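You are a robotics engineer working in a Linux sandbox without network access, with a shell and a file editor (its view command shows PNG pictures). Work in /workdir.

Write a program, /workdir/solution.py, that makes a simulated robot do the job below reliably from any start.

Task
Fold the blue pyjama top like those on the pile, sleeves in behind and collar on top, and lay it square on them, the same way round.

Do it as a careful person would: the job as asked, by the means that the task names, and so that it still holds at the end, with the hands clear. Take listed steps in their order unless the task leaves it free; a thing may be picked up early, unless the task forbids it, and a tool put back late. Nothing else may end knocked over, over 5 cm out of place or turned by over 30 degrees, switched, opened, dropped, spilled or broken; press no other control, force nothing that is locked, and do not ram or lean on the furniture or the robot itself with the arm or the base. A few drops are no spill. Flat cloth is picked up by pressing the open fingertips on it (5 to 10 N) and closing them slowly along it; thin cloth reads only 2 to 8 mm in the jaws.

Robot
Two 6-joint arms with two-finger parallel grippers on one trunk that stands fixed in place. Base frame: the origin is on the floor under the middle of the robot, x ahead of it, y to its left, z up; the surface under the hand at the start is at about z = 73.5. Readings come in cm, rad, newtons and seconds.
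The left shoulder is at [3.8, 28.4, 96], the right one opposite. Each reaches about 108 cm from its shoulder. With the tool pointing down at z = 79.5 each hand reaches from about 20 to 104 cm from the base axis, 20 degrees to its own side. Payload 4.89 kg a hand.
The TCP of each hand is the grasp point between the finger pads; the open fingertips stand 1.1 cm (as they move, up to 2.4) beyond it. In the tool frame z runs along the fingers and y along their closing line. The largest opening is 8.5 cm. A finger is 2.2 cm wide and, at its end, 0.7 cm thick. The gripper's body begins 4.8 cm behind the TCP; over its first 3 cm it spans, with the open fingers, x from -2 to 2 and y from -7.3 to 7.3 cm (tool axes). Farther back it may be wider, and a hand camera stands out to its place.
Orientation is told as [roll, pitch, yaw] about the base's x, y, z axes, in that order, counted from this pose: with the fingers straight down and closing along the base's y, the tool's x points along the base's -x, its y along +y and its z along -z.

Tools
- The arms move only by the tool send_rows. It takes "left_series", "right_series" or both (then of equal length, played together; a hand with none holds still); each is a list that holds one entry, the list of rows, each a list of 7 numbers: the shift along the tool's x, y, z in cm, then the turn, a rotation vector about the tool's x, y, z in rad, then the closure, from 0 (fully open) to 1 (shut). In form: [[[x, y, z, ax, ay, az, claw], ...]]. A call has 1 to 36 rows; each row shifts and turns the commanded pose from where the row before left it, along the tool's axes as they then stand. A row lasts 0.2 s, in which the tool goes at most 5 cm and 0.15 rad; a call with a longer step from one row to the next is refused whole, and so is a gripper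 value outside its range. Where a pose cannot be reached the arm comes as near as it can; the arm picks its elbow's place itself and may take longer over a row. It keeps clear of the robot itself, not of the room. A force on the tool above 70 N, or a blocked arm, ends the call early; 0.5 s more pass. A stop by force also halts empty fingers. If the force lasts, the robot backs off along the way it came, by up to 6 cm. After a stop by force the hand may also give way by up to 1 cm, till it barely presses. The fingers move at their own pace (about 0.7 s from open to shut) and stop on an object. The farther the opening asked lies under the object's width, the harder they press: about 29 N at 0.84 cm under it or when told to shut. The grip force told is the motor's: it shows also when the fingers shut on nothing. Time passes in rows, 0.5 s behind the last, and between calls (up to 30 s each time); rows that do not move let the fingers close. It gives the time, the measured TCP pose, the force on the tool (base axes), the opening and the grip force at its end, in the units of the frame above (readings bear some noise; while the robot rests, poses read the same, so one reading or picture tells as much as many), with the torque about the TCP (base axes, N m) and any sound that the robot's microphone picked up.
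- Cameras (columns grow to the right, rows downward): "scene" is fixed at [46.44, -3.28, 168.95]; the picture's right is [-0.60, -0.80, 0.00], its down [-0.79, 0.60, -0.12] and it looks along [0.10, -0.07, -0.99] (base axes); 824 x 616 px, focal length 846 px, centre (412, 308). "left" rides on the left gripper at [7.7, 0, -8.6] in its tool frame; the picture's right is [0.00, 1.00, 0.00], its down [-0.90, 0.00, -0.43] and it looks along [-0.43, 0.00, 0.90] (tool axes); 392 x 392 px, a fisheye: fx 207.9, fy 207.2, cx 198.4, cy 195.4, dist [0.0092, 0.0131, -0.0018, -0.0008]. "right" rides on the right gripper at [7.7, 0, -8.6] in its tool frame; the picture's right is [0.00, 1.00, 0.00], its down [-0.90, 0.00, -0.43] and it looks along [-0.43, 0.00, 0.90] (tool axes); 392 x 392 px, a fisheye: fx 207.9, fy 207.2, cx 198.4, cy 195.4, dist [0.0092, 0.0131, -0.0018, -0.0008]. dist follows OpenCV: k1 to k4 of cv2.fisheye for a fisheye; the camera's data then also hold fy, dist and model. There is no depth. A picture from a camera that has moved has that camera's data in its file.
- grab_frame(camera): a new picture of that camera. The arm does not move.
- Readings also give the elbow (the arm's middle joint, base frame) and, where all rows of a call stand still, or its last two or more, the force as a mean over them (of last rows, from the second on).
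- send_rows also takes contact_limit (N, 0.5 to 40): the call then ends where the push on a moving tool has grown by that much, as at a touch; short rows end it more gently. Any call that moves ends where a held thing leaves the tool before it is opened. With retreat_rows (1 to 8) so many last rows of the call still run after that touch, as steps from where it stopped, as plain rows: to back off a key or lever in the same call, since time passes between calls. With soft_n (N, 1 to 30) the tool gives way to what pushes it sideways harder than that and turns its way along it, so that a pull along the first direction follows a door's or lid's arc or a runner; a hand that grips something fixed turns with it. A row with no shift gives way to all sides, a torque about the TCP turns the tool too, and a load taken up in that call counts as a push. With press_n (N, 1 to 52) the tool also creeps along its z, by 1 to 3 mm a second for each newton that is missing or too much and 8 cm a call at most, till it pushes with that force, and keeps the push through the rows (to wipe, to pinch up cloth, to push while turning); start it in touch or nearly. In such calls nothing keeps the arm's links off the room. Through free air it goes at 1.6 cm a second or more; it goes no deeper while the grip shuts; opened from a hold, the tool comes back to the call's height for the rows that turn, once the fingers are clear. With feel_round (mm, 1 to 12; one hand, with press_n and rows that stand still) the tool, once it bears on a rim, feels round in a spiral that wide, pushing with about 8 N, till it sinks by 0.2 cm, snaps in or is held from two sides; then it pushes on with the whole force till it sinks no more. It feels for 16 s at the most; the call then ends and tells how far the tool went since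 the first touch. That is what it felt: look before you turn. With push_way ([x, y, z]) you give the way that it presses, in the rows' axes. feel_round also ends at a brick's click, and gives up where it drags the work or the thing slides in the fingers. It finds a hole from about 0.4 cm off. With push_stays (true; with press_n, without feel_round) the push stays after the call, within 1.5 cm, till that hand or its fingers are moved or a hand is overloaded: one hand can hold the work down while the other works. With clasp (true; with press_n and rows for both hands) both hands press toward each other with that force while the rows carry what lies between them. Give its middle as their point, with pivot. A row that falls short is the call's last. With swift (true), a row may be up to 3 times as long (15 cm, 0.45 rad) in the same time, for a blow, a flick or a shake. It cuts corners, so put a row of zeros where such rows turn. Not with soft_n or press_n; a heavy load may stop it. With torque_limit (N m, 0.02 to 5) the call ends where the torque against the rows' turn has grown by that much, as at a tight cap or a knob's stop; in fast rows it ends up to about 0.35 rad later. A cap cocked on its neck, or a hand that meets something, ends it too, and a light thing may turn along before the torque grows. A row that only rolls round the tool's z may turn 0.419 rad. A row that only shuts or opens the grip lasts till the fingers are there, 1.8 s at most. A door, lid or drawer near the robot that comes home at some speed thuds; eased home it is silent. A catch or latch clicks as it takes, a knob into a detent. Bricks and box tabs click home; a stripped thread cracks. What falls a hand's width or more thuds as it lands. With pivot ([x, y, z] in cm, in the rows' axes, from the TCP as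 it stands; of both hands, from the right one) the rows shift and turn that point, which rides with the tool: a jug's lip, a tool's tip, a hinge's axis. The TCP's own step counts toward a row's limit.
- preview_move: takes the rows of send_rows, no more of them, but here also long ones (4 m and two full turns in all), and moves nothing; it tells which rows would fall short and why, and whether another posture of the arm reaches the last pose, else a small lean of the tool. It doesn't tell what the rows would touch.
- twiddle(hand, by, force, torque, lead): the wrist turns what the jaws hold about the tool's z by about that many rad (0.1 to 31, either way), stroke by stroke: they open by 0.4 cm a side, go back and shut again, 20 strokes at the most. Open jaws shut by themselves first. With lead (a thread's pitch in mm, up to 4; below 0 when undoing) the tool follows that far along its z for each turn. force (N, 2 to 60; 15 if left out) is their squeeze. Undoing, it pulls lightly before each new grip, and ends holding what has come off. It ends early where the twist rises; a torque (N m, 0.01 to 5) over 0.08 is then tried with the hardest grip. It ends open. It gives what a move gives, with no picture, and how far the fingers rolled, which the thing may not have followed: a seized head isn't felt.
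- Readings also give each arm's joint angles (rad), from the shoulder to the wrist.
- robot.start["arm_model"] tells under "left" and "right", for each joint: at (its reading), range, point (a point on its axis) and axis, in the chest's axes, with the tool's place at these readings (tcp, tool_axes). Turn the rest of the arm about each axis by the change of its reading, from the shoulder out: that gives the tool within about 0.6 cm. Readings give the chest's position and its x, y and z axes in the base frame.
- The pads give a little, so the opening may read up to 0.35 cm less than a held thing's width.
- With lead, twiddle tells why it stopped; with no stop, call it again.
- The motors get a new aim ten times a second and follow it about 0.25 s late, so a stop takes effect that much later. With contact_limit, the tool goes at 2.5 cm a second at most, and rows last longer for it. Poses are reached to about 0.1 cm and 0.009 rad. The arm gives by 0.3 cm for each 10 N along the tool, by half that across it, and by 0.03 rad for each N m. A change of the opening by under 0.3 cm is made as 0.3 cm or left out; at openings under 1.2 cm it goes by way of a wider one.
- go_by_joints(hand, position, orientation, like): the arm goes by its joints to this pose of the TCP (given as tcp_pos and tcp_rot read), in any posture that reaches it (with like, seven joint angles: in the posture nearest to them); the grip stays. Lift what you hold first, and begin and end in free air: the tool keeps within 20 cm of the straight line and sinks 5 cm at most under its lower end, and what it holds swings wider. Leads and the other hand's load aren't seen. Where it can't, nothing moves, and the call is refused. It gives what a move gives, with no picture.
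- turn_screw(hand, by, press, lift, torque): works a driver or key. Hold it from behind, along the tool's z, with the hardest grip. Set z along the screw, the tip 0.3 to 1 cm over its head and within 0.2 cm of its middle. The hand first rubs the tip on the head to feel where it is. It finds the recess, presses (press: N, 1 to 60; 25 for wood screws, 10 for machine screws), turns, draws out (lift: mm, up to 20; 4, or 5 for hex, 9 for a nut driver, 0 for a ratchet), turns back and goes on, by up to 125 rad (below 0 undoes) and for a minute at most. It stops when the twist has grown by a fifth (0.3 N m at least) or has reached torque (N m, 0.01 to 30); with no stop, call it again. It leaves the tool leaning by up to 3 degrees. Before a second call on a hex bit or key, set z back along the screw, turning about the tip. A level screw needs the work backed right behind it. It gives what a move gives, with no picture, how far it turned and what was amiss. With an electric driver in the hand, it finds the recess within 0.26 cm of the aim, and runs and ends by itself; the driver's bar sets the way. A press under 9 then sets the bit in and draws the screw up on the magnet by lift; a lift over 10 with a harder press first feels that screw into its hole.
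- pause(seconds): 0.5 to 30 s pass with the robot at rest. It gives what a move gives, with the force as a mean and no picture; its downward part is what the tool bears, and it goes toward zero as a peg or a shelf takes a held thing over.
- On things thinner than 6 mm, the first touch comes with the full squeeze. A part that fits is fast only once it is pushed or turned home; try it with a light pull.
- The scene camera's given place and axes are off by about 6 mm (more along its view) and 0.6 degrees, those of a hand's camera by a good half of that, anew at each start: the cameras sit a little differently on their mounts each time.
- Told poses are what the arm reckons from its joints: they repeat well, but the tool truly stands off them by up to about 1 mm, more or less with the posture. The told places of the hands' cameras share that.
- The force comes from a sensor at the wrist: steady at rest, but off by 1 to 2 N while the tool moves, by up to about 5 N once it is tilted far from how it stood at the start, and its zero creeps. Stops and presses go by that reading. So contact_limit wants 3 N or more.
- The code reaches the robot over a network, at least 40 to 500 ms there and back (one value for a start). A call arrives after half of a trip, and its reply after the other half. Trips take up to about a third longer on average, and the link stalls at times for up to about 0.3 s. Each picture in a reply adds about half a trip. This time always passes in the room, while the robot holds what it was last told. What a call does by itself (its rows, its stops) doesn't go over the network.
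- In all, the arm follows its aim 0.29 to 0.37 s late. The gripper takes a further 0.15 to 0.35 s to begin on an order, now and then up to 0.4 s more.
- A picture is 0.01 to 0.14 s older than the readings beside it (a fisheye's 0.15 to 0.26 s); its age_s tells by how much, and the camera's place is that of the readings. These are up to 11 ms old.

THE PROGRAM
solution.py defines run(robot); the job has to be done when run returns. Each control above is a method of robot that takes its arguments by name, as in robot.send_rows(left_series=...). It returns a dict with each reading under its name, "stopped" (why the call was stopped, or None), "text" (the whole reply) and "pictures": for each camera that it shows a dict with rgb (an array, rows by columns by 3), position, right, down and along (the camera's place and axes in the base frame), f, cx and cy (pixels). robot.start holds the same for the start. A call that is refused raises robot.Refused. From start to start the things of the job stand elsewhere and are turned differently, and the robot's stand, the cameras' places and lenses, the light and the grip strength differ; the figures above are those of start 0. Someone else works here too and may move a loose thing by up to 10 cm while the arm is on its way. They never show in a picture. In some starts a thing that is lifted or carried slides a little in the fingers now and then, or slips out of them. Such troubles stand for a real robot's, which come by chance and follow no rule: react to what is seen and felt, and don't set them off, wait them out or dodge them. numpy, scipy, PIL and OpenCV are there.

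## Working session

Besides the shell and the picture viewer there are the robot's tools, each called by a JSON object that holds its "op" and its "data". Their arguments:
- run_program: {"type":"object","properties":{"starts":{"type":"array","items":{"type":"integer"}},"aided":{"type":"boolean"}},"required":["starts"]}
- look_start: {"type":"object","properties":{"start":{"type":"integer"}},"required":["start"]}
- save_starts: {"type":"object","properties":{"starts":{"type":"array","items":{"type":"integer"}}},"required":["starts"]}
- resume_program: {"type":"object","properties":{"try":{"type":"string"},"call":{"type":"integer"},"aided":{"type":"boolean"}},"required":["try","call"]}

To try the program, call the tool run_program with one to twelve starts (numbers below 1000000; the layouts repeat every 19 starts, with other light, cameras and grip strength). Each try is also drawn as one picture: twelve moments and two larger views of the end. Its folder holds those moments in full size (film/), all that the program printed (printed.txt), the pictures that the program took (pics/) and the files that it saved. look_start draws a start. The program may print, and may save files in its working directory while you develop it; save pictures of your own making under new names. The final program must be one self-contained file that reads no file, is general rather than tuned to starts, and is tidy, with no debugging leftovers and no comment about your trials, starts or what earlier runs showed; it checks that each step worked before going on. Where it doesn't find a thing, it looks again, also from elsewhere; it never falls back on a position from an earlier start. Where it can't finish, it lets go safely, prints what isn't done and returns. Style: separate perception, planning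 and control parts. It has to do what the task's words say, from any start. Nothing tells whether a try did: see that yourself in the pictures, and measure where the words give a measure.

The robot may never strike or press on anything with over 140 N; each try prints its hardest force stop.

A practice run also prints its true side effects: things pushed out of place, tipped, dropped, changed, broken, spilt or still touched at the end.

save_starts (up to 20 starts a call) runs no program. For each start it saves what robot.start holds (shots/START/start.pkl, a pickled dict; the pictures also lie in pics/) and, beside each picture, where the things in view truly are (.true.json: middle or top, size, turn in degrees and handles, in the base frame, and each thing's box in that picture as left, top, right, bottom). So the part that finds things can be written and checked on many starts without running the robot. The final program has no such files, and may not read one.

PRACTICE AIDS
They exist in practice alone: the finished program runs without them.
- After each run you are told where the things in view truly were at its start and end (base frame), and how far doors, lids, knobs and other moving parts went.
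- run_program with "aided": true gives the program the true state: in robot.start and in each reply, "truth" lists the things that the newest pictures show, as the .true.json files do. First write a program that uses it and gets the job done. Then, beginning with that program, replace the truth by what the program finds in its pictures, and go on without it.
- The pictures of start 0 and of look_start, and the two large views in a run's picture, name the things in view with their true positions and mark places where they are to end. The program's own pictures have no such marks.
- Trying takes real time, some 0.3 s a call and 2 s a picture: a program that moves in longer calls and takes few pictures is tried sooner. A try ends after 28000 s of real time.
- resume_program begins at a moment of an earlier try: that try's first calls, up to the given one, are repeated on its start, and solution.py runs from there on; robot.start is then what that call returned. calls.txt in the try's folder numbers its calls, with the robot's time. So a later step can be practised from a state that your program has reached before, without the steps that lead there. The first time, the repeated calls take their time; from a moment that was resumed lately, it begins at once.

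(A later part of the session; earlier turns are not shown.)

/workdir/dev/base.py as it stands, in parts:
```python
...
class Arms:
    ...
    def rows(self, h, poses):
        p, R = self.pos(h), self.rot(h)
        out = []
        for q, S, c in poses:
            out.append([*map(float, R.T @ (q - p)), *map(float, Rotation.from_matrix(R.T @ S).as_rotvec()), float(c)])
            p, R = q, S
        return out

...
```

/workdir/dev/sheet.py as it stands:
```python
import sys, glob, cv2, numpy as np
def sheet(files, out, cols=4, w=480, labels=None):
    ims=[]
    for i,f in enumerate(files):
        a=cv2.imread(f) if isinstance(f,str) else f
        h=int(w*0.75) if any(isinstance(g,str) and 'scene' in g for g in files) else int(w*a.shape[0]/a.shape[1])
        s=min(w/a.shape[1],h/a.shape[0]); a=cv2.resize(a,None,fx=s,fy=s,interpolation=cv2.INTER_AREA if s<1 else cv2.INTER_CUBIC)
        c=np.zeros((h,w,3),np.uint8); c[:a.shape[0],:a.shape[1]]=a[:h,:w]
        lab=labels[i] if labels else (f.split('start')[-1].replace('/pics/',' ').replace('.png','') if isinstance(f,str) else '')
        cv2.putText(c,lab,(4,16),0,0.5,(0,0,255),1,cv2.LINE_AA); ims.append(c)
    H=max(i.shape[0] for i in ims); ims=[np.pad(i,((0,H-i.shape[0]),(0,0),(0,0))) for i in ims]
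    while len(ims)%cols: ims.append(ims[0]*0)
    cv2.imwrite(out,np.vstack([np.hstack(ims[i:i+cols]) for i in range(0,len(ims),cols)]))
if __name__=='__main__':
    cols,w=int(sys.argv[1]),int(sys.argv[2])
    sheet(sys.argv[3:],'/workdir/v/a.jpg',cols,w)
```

{"op": "run_program", "data": {"starts": [13,32,2,21,3,22,51,70,5,16,9,1], "aided": true}}

```text
start 13: the program ran to its end; ended at 133 s after 59 calls; force stops 0; side effects: none; picture: runs/010_start13/film.png
truly, at the start (base frame, cm): blue pyjama top middle [51.6, -5.0, 77.0], its own corners (two of the hem, then the upper outer ends) [[53.4, -9.2, 73.8], [52.8, -5.1, 73.6], [57.2, 1.5, 73.6], [42.2, -9.7, 73.6]], the middle of its top edge [48.7, -0.3, 74.2], 20% lying open; cover of the grey paperback book middle [83.0, 47.0, 106.9], turned to -0.0 degrees (shut 0.0, open 180.0); front half of the grey paperback book middle [83.0, 47.0, 106.4], turned to -0.0 degrees (shut 0.0, open 180.0); grey paperback book middle [83.0, 47.0, 105.5], turned -84.0 degrees
truly, at the end (base frame, cm): blue pyjama top middle [50.5, -66.1, 79.7], its own corners (two of the hem, then the upper outer ends) [[56.7, -60.7, 78.5], [60.4, -70.8, 77.8], [53.7, -72.0, 78.4], [61.7, -58.1, 77.4]], the middle of its top edge [56.8, -64.8, 79.7], 26% lying open; folded pyjama top middle [50.5, -65.3, 76.6], turned -94.0 degrees; folded pyjama top middle [50.3, -65.3, 74.5], turned -96.0 degrees
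truly, parts that move: cover of the grey paperback book turns from 0 (shut) to 180 (open) degrees: -0 at the start, -0 to -0 on the way, -0 at the end; front half of the grey paperback book turns from 0 (shut) to 180 (open) degrees: -0 at the start, -0 to -0 on the way, -0 at the end

start 32: the program ran to its end; ended at 156 s after 59 calls; force stops 0; side effects: none; picture: runs/010_start32/film.png
truly, at the start (base frame, cm): blue pyjama top middle [51.6, -5.0, 77.0], its own corners (two of the hem, then the upper outer ends) [[53.4, -9.2, 73.8], [52.8, -5.1, 73.6], [57.2, 1.5, 73.6], [42.2, -9.7, 73.6]], the middle of its top edge [48.7, -0.3, 74.2], 20% lying open; laundry tub middle [83.7, 14.0, 75.7], turned -86.0 degrees; folded pyjama top middle [50.5, -65.3, 76.6], turned -94.0 degrees; grey paperback book middle [83.0, 47.0, 105.5], turned -84.0 degrees; front half of the grey paperback book middle [83.0, 47.0, 106.4], turned to -0.0 degrees (shut 0.0, open 180.0); cover of the grey paperback book middle [83.0, 47.0, 106.9], turned to -0.0 degrees (shut 0.0, open 180.0); folded pyjama top middle [50.3, -65.3, 74.5], turned -96.0 degrees
truly, at the end (base frame, cm): blue pyjama top middle [51.1, -65.2, 78.6], its own corners (two of the hem, then the upper outer ends) [[58.9, -58.4, 75.2], [60.3, -66.5, 74.6], [58.5, -77.3, 73.7], [54.6, -53.7, 73.6]], the middle of its top edge [57.0, -68.4, 79.4], 30% lying open; folded pyjama top middle [45.7, -65.2, 76.6], turned -95.0 degrees; folded pyjama top middle [47.9, -65.4, 74.5], turned -97.0 degrees
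truly, parts that move: front half of the grey paperback book turns from 0 (shut) to 180 (open) degrees: -0 at the start, -0 to -0 on the way, -0 at the end; cover of the grey paperback book turns from 0 (shut) to 180 (open) degrees: -0 at the start, -0 to -0 on the way, -0 at the end

start 2: the program ran to its end; ended at 151 s after 59 calls; force stops 0; side effects: none; picture: runs/010_start2/film.png
truly, at the start (base frame, cm): blue pyjama top middle [49.9, -2.9, 77.0], its own corners (two of the hem, then the upper outer ends) [[51.0, -7.4, 73.8], [51.2, -3.2, 73.6], [56.5, 2.6, 73.6], [40.0, -6.2, 73.6]], the middle of its top edge [47.8, 2.2, 74.1], 21% lying open; front half of the grey paperback book middle [83.0, 47.0, 106.4], turned to -0.0 degrees (shut 0.0, open 180.0); cover of the grey paperback book middle [83.0, 47.0, 106.9], turned to -0.0 degrees (shut 0.0, open 180.0); grey paperback book middle [83.0, 47.0, 105.5], turned -84.0 degrees; laundry tub middle [83.7, 14.0, 75.7], turned -86.0 degrees; folded pyjama top middle [49.4, -60.1, 76.6], turned -67.0 degrees; folded pyjama top middle [49.1, -59.9, 74.5], turned -69.0 degrees
truly, at the end (base frame, cm): blue pyjama top middle [47.5, -60.7, 79.3], its own corners (two of the hem, then the upper outer ends) [[56.9, -55.1, 79.1], [58.7, -57.7, 80.4], [49.8, -66.5, 78.8], [44.6, -60.9, 79.1]], the middle of its top edge [55.9, -56.9, 78.5], 26% lying open; folded pyjama top middle [47.5, -60.9, 76.6], turned -69.0 degrees; folded pyjama top middle [48.3, -60.2, 74.5], turned -70.0 degrees
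truly, parts that move: front half of the grey paperback book turns from 0 (shut) to 180 (open) degrees: -0 at the start, -0 to -0 on the way, -0 at the end; cover of the grey paperback book turns from 0 (shut) to 180 (open) degrees: -0 at the start, -0 to -0 on the way, -0 at the end

start 21: the program ran to its end; ended at 136 s after 59 calls; force stops 0; side effects: none; picture: runs/010_start21/film.png
truly, at the start (base frame, cm): blue pyjama top middle [49.9, -2.9, 77.0], its own corners (two of the hem, then the upper outer ends) [[51.0, -7.4, 73.8], [51.2, -3.2, 73.6], [56.5, 2.6, 73.6], [40.0, -6.2, 73.6]], the middle of its top edge [47.8, 2.2, 74.1], 21% lying open; grey paperback book middle [83.0, 47.0, 105.5], turned -84.0 degrees; front half of the grey paperback book middle [83.0, 47.0, 106.4], turned to -0.0 degrees (shut 0.0, open 180.0); cover of the grey paperback book middle [83.0, 47.0, 106.9], turned to -0.0 degrees (shut 0.0, open 180.0); folded pyjama top middle [49.4, -60.1, 76.6], turned -67.0 degrees; laundry tub middle [83.7, 14.0, 75.7], turned -86.0 degrees; folded pyjama top middle [49.1, -59.9, 74.5], turned -69.0 degrees
truly, at the end (base frame, cm): blue pyjama top middle [47.9, -61.0, 79.3], its own corners (two of the hem, then the upper outer ends) [[58.6, -55.1, 79.2], [59.7, -58.9, 78.9], [49.8, -62.2, 78.4], [47.0, -57.5, 80.2]], the middle of its top edge [56.3, -59.1, 80.1], 29% lying open; folded pyjama top middle [49.3, -60.1, 76.6], turned -67.0 degrees; folded pyjama top middle [49.1, -59.9, 74.5], turned -69.0 degrees
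truly, parts that move: front half of the grey paperback book turns from 0 (shut) to 180 (open) degrees: -0 at the start, -0 to -0 on the way, -0 at the end; cover of the grey paperback book turns from 0 (shut) to 180 (open) degrees: -0 at the start, -0 to -0 on the way, -0 at the end

start 3: the program ran to its end; ended at 133 s after 60 calls; force stops 0; side effects: none; picture: runs/010_start3/film.png
truly, at the start (base frame, cm): blue pyjama top middle [51.9, -14.5, 77.0], its own corners (two of the hem, then the upper outer ends) [[54.2, -18.5, 73.8], [53.2, -14.4, 73.6], [56.6, -7.4, 73.6], [43.3, -20.4, 73.6]], the middle of its top edge [48.4, -10.2, 74.1], 21% lying open; folded pyjama top middle [50.8, -61.0, 76.6], turned -88.0 degrees; folded pyjama top middle [50.7, -60.6, 74.5], turned -91.0 degrees
truly, at the end (base frame, cm): blue pyjama top middle [48.8, -60.2, 79.1], its own corners (two of the hem, then the upper outer ends) [[60.8, -56.6, 80.2], [61.5, -60.9, 79.1], [45.8, -61.8, 78.1], [45.7, -59.6, 78.8]], the middle of its top edge [57.0, -61.1, 79.0], 28% lying open; folded pyjama top middle [50.8, -61.0, 76.6], turned -88.0 degrees; folded pyjama top middle [50.7, -60.6, 74.5], turned -91.0 degrees
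truly, parts that move: cover of the grey paperback book turns from 0 (shut) to 180 (open) degrees: -0 at the start, -0 to -0 on the way, -0 at the end; front half of the grey paperback book turns from 0 (shut) to 180 (open) degrees: -0 at the start, -0 to -0 on the way, -0 at the end

start 22: the program ran to its end; ended at 133 s after 59 calls; force stops 0; side effects: none; picture: runs/010_start22/film.png
truly, at the start (base frame, cm): blue pyjama top middle [51.9, -14.5, 77.0], its own corners (two of the hem, then the upper outer ends) [[54.2, -18.5, 73.8], [53.2, -14.4, 73.6], [56.6, -7.4, 73.6], [43.3, -20.4, 73.6]], the middle of its top edge [48.4, -10.2, 74.1], 21% lying open; folded pyjama top middle [50.8, -61.0, 76.6], turned -88.0 degrees; folded pyjama top middle [50.7, -60.6, 74.5], turned -91.0 degrees; cover of the grey paperback book middle [83.0, 37.0, 106.9], turned to -0.0 degrees (shut 0.0, open 180.0); front half of the grey paperback book middle [83.0, 37.0, 106.4], turned to -0.0 degrees (shut 0.0, open 180.0); grey paperback book middle [83.0, 37.0, 105.5], turned -84.0 degrees; laundry tub middle [83.7, 4.0, 75.7], turned -86.0 degrees
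truly, at the end (base frame, cm): blue pyjama top middle [49.0, -60.8, 79.6], its own corners (two of the hem, then the upper outer ends) [[60.3, -60.9, 81.2], [59.7, -62.2, 79.0], [51.7, -61.2, 78.6], [46.2, -56.0, 79.4]], the middle of its top edge [53.4, -61.6, 82.5], 24% lying open; folded pyjama top middle [48.1, -60.9, 76.6], turned -89.0 degrees; folded pyjama top middle [49.4, -60.6, 74.5], turned -91.0 degrees
truly, parts that move: cover of the grey paperback book turns from 0 (shut) to 180 (open) degrees: -0 at the start, -0 to -0 on the way, -0 at the end; front half of the grey paperback book turns from 0 (shut) to 180 (open) degrees: -0 at the start, -0 to -0 on the way, -0 at the end

start 51: the program ran to its end; ended at 146 s after 59 calls; force stops 0; side effects: none; picture: runs/010_start51/film.png
truly, at the start (base frame, cm): blue pyjama top middle [51.6, -5.0, 77.0], its own corners (two of the hem, then the upper outer ends) [[53.4, -9.2, 73.8], [52.9, -5.1, 73.6], [57.2, 1.5, 73.6], [42.2, -9.7, 73.6]], the middle of its top edge [48.7, -0.2, 74.2], 20% lying open
truly, at the end (base frame, cm): blue pyjama top middle [49.9, -65.5, 79.7], its own corners (two of the hem, then the upper outer ends) [[57.9, -62.3, 78.6], [54.3, -74.2, 78.4], [49.7, -65.5, 79.0], [62.8, -57.4, 75.2]], the middle of its top edge [55.8, -66.8, 78.7], 27% lying open; folded pyjama top middle [50.5, -65.3, 76.6], turned -94.0 degrees; folded pyjama top middle [50.4, -65.3, 74.5], turned -96.0 degrees

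start 70: the program ran to its end; ended at 146 s after 59 calls; force stops 0; side effects: none; picture: runs/010_start70/film.png
truly, at the start (base frame, cm): blue pyjama top middle [51.6, -5.0, 77.0], its own corners (two of the hem, then the upper outer ends) [[53.4, -9.2, 73.8], [52.8, -5.1, 73.6], [57.2, 1.5, 73.6], [42.2, -9.7, 73.6]], the middle of its top edge [48.7, -0.3, 74.2], 20% lying open
truly, at the end (base frame, cm): blue pyjama top middle [49.1, -64.2, 78.7], its own corners (two of the hem, then the upper outer ends) [[59.9, -65.7, 77.4], [57.3, -67.1, 78.5], [48.7, -60.8, 80.0], [59.8, -53.9, 73.6]], the middle of its top edge [56.5, -61.8, 80.0], 27% lying open; folded pyjama top middle [44.8, -65.2, 76.6], turned -93.0 degrees; folded pyjama top middle [47.5, -65.2, 74.5], turned -96.0 degrees

start 5: the program ran to its end; ended at 146 s after 60 calls; force stops 0; side effects: none; picture: runs/010_start5/film.png
truly, at the start (base frame, cm): blue pyjama top middle [54.9, -13.7, 77.0], its own corners (two of the hem, then the upper outer ends) [[53.8, -18.2, 73.8], [55.9, -14.6, 73.6], [63.3, -11.9, 73.6], [44.6, -11.9, 73.6]], the middle of its top edge [55.4, -8.2, 74.2], 21% lying open; folded pyjama top middle [53.1, -62.0, 76.6], turned -87.0 degrees; folded pyjama top middle [53.0, -61.6, 74.5], turned -90.0 degrees; cover of the grey paperback book middle [88.0, 42.0, 106.9], turned to -0.0 degrees (shut 0.0, open 180.0); front half of the grey paperback book middle [88.0, 42.0, 106.4], turned to -0.0 degrees (shut 0.0, open 180.0); grey paperback book middle [88.0, 42.0, 105.5], turned -84.0 degrees
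truly, at the end (base frame, cm): blue pyjama top middle [54.9, -61.5, 78.9], its own corners (two of the hem, then the upper outer ends) [[63.3, -55.3, 78.0], [63.5, -69.7, 78.0], [66.6, -68.5, 77.5], [62.1, -50.7, 73.6]], the middle of its top edge [63.9, -62.1, 77.8], 32% lying open; folded pyjama top middle [53.1, -62.0, 76.6], turned -87.0 degrees; folded pyjama top middle [53.0, -61.6, 74.5], turned -90.0 degrees
truly, parts that move: cover of the grey paperback book turns from 0 (shut) to 180 (open) degrees: -0 at the start, -0 to -0 on the way, -0 at the end; front half of the grey paperback book turns from 0 (shut) to 180 (open) degrees: -0 at the start, -0 to -0 on the way, -0 at the end

start 16: the program ran to its end; ended at 131 s after 60 calls; force stops 0; side effects: none; picture: runs/010_start16/film.png
truly, at the start (base frame, cm): blue pyjama top middle [54.1, -12.5, 77.0], its own corners (two of the hem, then the upper outer ends) [[53.1, -17.0, 73.8], [55.1, -13.3, 73.6], [62.4, -10.5, 73.6], [43.8, -10.9, 73.6]], the middle of its top edge [54.5, -6.9, 74.1], 21% lying open; folded pyjama top middle [53.2, -64.1, 76.6], turned -104.0 degrees; folded pyjama top middle [53.0, -63.9, 74.5], turned -106.0 degrees; laundry tub middle [83.7, 4.0, 75.7], turned -86.0 degrees; grey paperback book middle [83.0, 37.0, 105.5], turned -84.0 degrees; front half of the grey paperback book middle [83.0, 37.0, 106.4], turned to -0.0 degrees (shut 0.0, open 180.0); cover of the grey paperback book middle [83.0, 37.0, 106.9], turned to -0.0 degrees (shut 0.0, open 180.0)
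truly, at the end (base frame, cm): blue pyjama top middle [52.4, -64.0, 79.2], its own corners (two of the hem, then the upper outer ends) [[63.3, -60.8, 76.4], [59.3, -75.9, 76.3], [53.8, -65.4, 78.8], [65.4, -60.1, 76.4]], the middle of its top edge [60.1, -65.3, 78.9], 27% lying open; folded pyjama top middle [49.2, -63.0, 76.6], turned -105.0 degrees; folded pyjama top middle [51.2, -63.4, 74.5], turned -107.0 degrees
truly, parts that move: front half of the grey paperback book turns from 0 (shut) to 180 (open) degrees: -0 at the start, -0 to -0 on the way, -0 at the end; cover of the grey paperback book turns from 0 (shut) to 180 (open) degrees: -0 at the start, -0 to -0 on the way, -0 at the end

start 9: the program ran to its end; ended at 135 s after 59 calls; force stops 0; side effects: none; picture: runs/010_start9/film.png
truly, at the start (base frame, cm): blue pyjama top middle [48.9, -7.7, 77.0], its own corners (two of the hem, then the upper outer ends) [[50.5, -12.1, 73.8], [50.2, -7.9, 73.6], [54.9, -1.6, 73.6], [39.4, -11.9, 73.6]], the middle of its top edge [46.3, -2.8, 74.2], 20% lying open; folded pyjama top middle [56.1, -63.2, 76.6], turned -108.0 degrees; folded pyjama top middle [55.9, -62.7, 74.5], turned -111.0 degrees; laundry tub middle [78.7, 9.0, 75.7], turned -86.0 degrees; front half of the grey paperback book middle [78.0, 42.0, 106.4], turned to -0.0 degrees (shut 0.0, open 180.0); cover of the grey paperback book middle [78.0, 42.0, 106.9], turned to -0.0 degrees (shut 0.0, open 180.0); grey paperback book middle [78.0, 42.0, 105.5], turned -84.0 degrees
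truly, at the end (base frame, cm): blue pyjama top middle [56.1, -62.8, 79.4], its own corners (two of the hem, then the upper outer ends) [[66.8, -67.6, 79.4], [64.1, -71.1, 78.1], [58.2, -66.0, 80.4], [66.6, -55.9, 77.2]], the middle of its top edge [64.7, -66.1, 83.1], 28% lying open; folded pyjama top middle [56.1, -63.2, 76.6], turned -108.0 degrees; folded pyjama top middle [55.9, -62.7, 74.5], turned -111.0 degrees; laundry tub middle [78.7, 9.0, 75.7], turned -86.0 degrees
truly, parts that move: front half of the grey paperback book turns from 0 (shut) to 180 (open) degrees: -0 at the start, -0 to -0 on the way, -0 at the end; cover of the grey paperback book turns from 0 (shut) to 180 (open) degrees: -0 at the start, -0 to -0 on the way, -0 at the end

start 1: the program crashed; ended at 98 s after 37 calls; force stops 0; side effects: pyjama is still touched; picture: runs/010_start1/film.png
truly, at the start (base frame, cm): blue pyjama top middle [52.8, -21.9, 77.0], its own corners (two of the hem, then the upper outer ends) [[54.0, -26.3, 73.8], [54.1, -22.2, 73.6], [59.3, -16.3, 73.6], [42.9, -25.3, 73.6]], the middle of its top edge [50.6, -16.8, 74.2], 21% lying open; folded pyjama top middle [45.9, -68.9, 76.6], turned -99.0 degrees; folded pyjama top middle [45.7, -69.1, 74.5], turned -101.0 degrees; laundry tub middle [83.7, 4.0, 75.7], turned -86.0 degrees; cover of the grey paperback book middle [83.0, 37.0, 106.9], turned to -0.0 degrees (shut 0.0, open 180.0); front half of the grey paperback book middle [83.0, 37.0, 106.4], turned to -0.0 degrees (shut 0.0, open 180.0); grey paperback book middle [83.0, 37.0, 105.5], turned -84.0 degrees
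truly, at the end (base frame, cm): blue pyjama top middle [49.8, -23.3, 74.2], its own corners (two of the hem, then the upper outer ends) [[27.7, -27.8, 75.0], [29.4, -16.4, 74.7], [59.3, -22.1, 76.1], [60.2, -23.5, 75.2]], the middle of its top edge [70.0, -23.6, 73.8], 56% lying open; folded pyjama top middle [45.7, -69.1, 74.5], turned -101.0 degrees; folded pyjama top middle [45.9, -68.9, 76.6], turned -99.0 degrees
truly, parts that move: cover of the grey paperback book turns from 0 (shut) to 180 (open) degrees: -0 at the start, -0 to -0 on the way, -0 at the end; front half of the grey paperback book turns from 0 (shut) to 180 (open) degrees: -0 at the start, -0 to -0 on the way, -0 at the end
Traceback (most recent call last):
  File "solution.py", line 730, in run
    E.do(strokes)
    ~~~~^^^^^^^^^
  File "solution.py", line 631, in do
    s.A.pinch(plan, s.idle)
    ~~~~~~~~~^^^^^^^^^^^^^^
  File "solution.py", line 538, in pinch
    self.travel({**idle, **opened})
    ~~~~~~~~~~~^^^^^^^^^^^^^^^^^^^^
  File "solution.py", line 528, in travel
    raise Trouble("an arm did not get to its place")
<run_path>.Trouble: an arm did not get to its place
```

```bash
cd /workdir; cat > dev/rows.py <<'E'
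# rows.py RUN "starts" "tags" W [crop]
import sys,cv2,numpy as np,os
from sheet import sheet
run,starts,tags,w=sys.argv[1],sys.argv[2].split(),sys.argv[3].split(),int(sys.argv[4])
crop=int(sys.argv[5]) if len(sys.argv)>5 else 0
cols=int(sys.argv[6]) if len(sys.argv)>6 else len(tags)
ims,labs=[],[]
for s in starts:
    for t in tags:
        t,_,c=t.partition(':'); c=int(c) if c else crop
        f=f'/workdir/runs/{run}_start{s}/'+(t if t[0]=='k' else 'o_'+t)+'.png'
        a=cv2.imread(f) if os.path.exists(f) else np.zeros((640,640,3),np.uint8)
        if c: a=a[c:-c,c:-c]
        a=np.clip((a/255.0)**0.8*275,0,255).astype(np.uint8)
        ims.append(a); labs.append(f'{s}/{t}')
sheet(ims,'/workdir/v/'+(sys.argv[7] if len(sys.argv)>7 else 'a')+'.jpg',cols,w,labs)
E
cd dev; python3 rows.py 010 "13 32 2 21 3 22" "2:60 3:60 4:80 5:160 6:160" 320; python3 rows.py 010 "9 51 70 5 16 1" "2:60 3:60 4:80 5:160 6:160" 320 0 5 b; grep SHORT ../runs/010*/log.txt | cut -c1-400
```

```text
../runs/010_start1/log.txt:  mv t=98.2 w=841 n=16  | l [ 28.68 -14.55  76.67  -1.57  -0.15   0.3 ] g3.19 F[0.3, 0.0, -0.3] | r [ 28.42 -30.    78.05   1.57  -0.14   0.33] g3.17 F[1.1, -0.7, 0.2] SHORT ["right hand out of reach, approached as far as the arm can: row 16 (row 16: the arm would meet the robot's body; short by 1.4 cm and 0.035 rad)"]
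../runs/010_start5/log.txt:  mv t=140.4 w=1213 n=2  | r [ 41.85 -62.54  81.46  -1.52  -0.75   0.  ] g2.99 F[0.1, 0.6, 3.1] SHORT ["right hand out of reach, approached as far as the arm can: row 1 (row 1: the arm would meet the robot's body; short by 2.0 cm and 0.0 rad)"]
../runs/010_start9/log.txt:  mv t=130.4 w=1117 n=2  | r [ 44.15 -60.06  82.15  -1.88  -0.76   0.  ] g2.96 F[1.1, -0.6, 1.4] SHORT ["right hand out of reach, approached as far as the arm can: row 1 (row 1: the arm would meet the robot's body; short by 0.9 cm and 0.0 rad)"]
```

View /workdir/v/a.jpg

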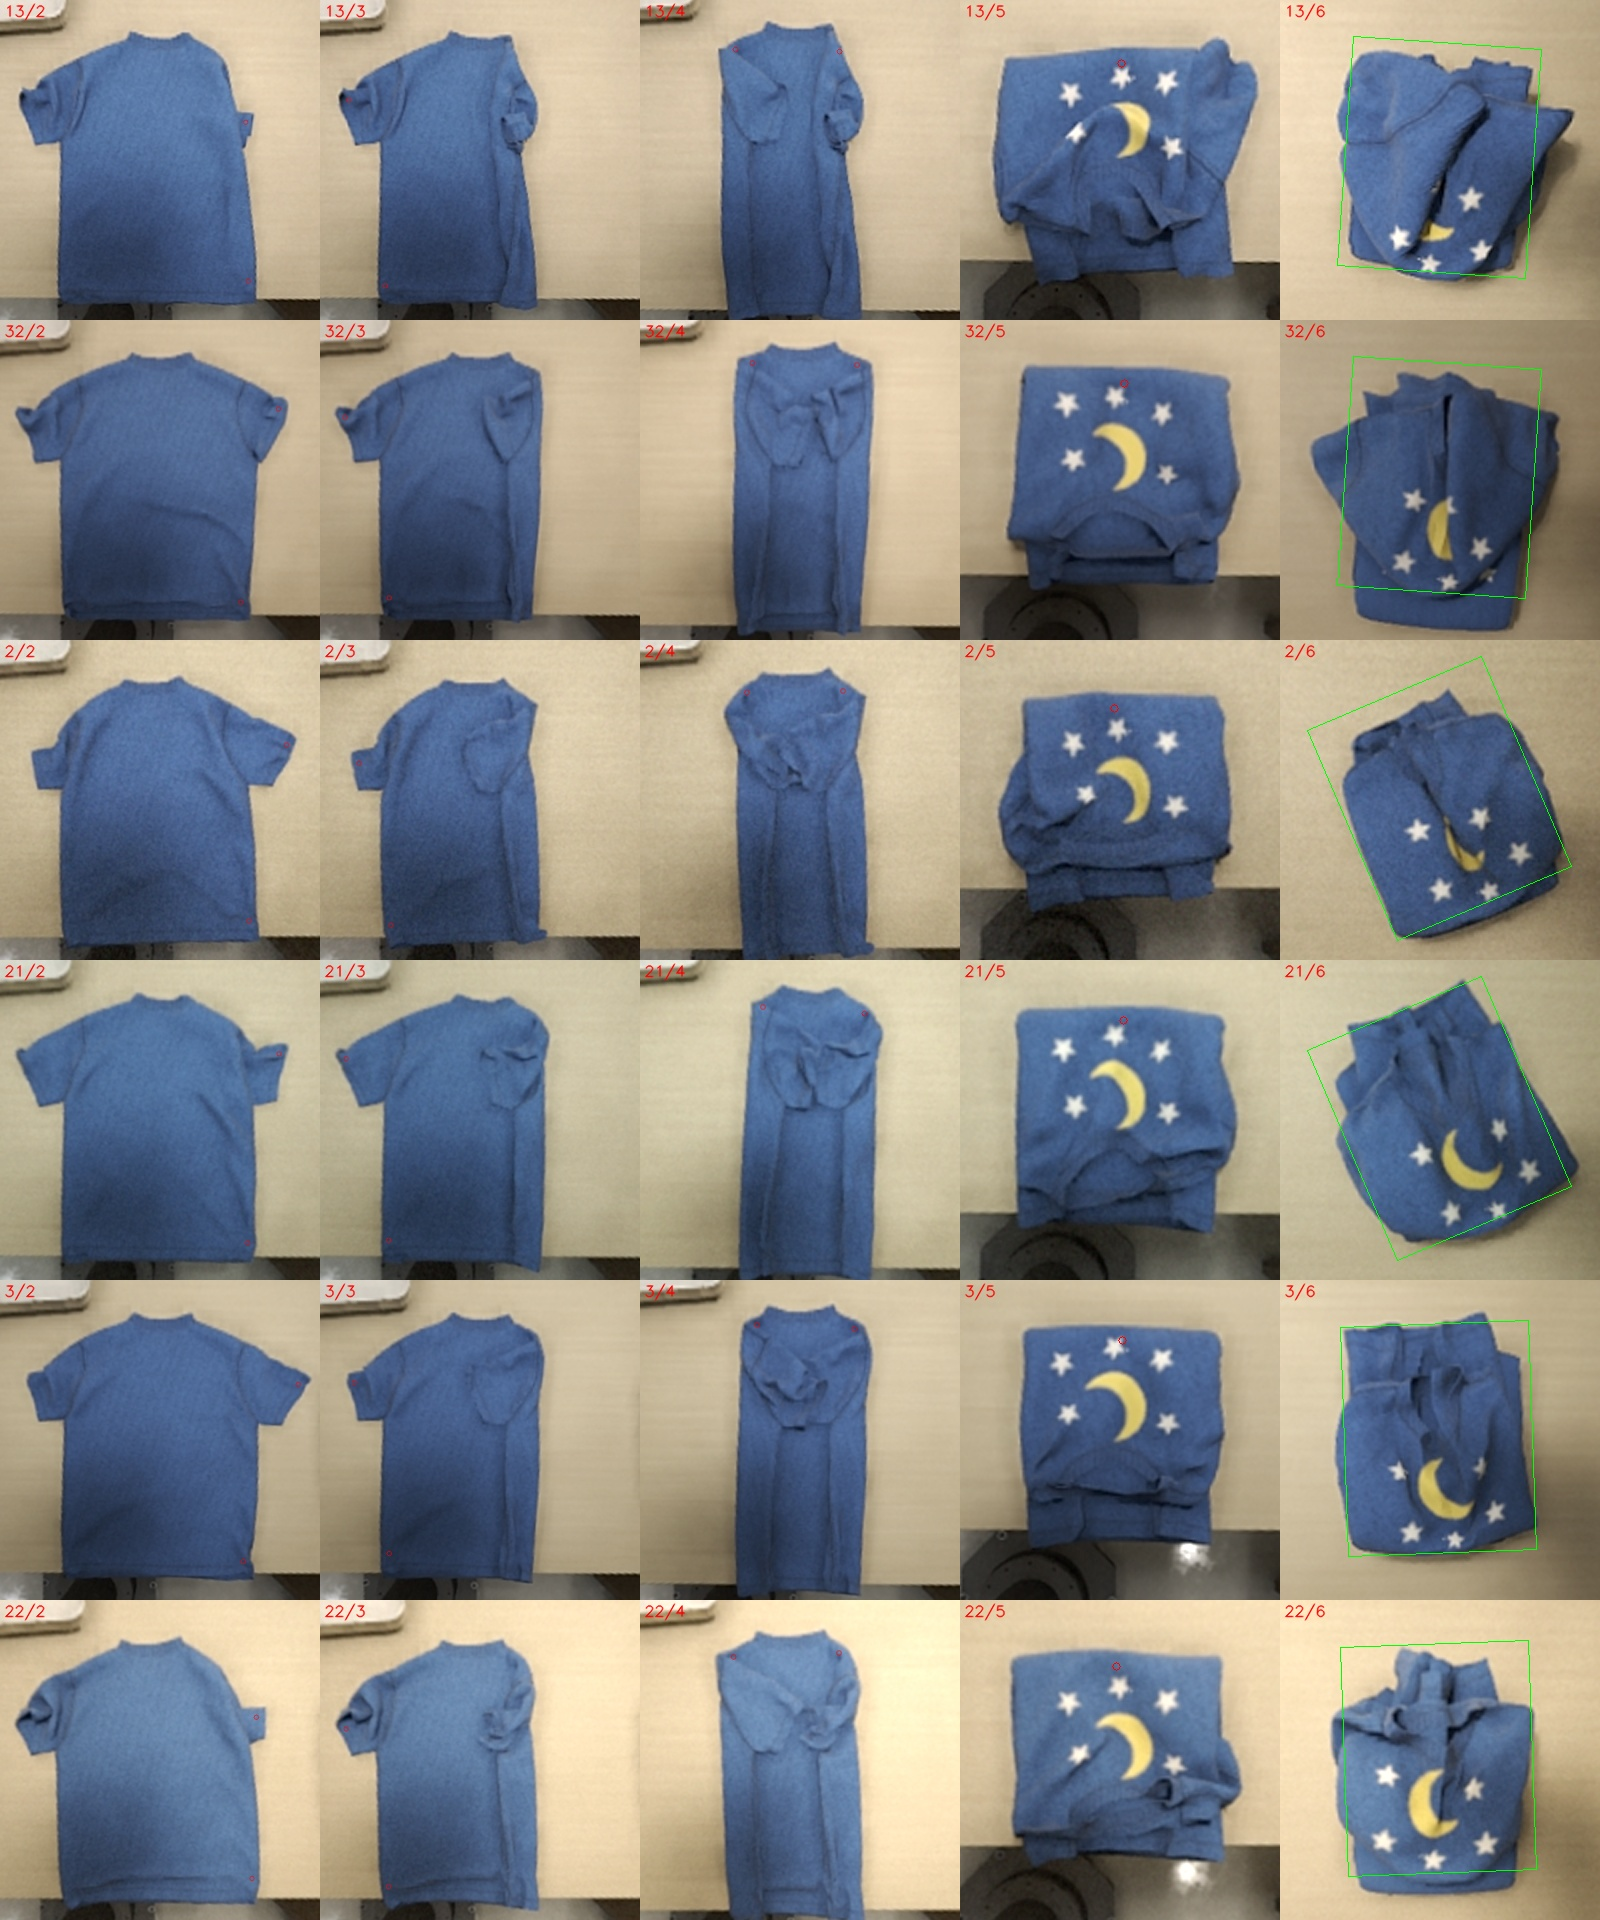

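View /workdir/v/b.jpg

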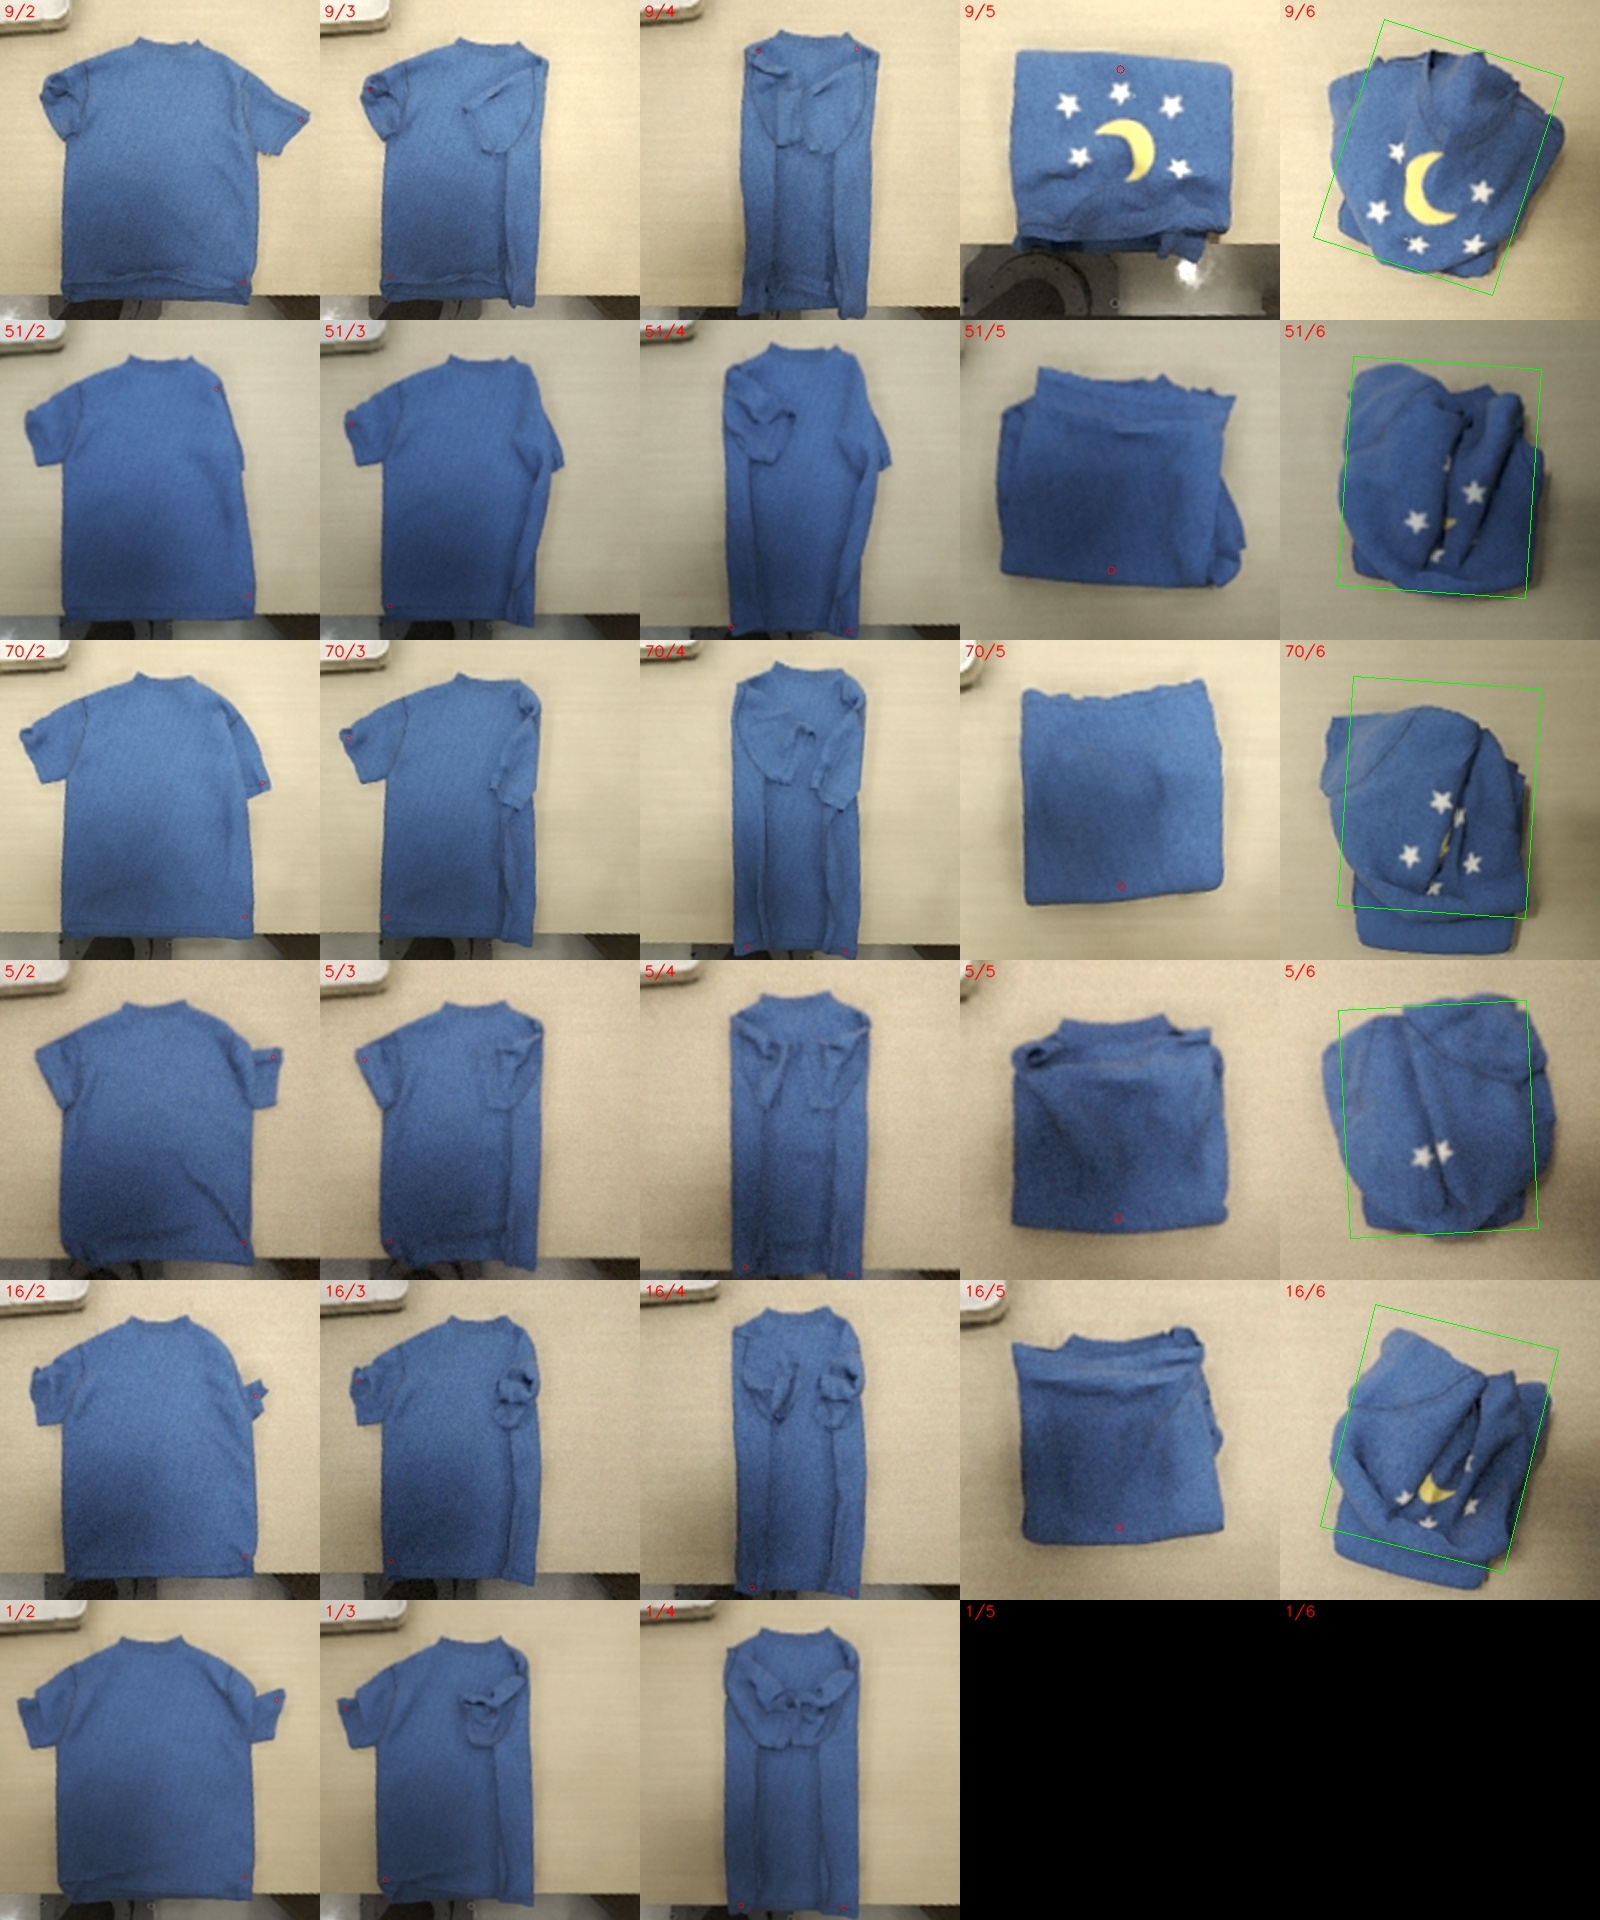

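```bash
cd /workdir/dev; ls ../runs/010_start3 | tr '\n' ' '; python3 - <<'E'
import cv2,numpy as np,glob
from sheet import sheet
ims=[];labs=[]
for s in (3,21,9,70):
    fs=sorted(glob.glob(f'/workdir/runs/010_start{s}/k_*.png'),key=lambda f:int(f.split('k_')[1][:-4].replace('end','99')))
    for f in fs:
        a=cv2.imread(f)[::-1,::-1][60:290,80:310]
        ims.append(np.clip((a/255.0)**0.7*275,0,255).astype(np.uint8)); labs.append(f'{s} '+f.split('/')[-1])
sheet(ims,'/workdir/v/a.jpg',5,380,labs)
E
```

```text
calls.txt cam_1.pkl cam_2.pkl cam_3.pkl cam_4.pkl cam_5.pkl cam_6.pkl film film.png k_10.png k_4.png k_7.png k_8.png k_end.png log.txt o_1.png o_2.png o_3.png o_4.png o_5.png o_6.png pics printed.txt solution.py 
```

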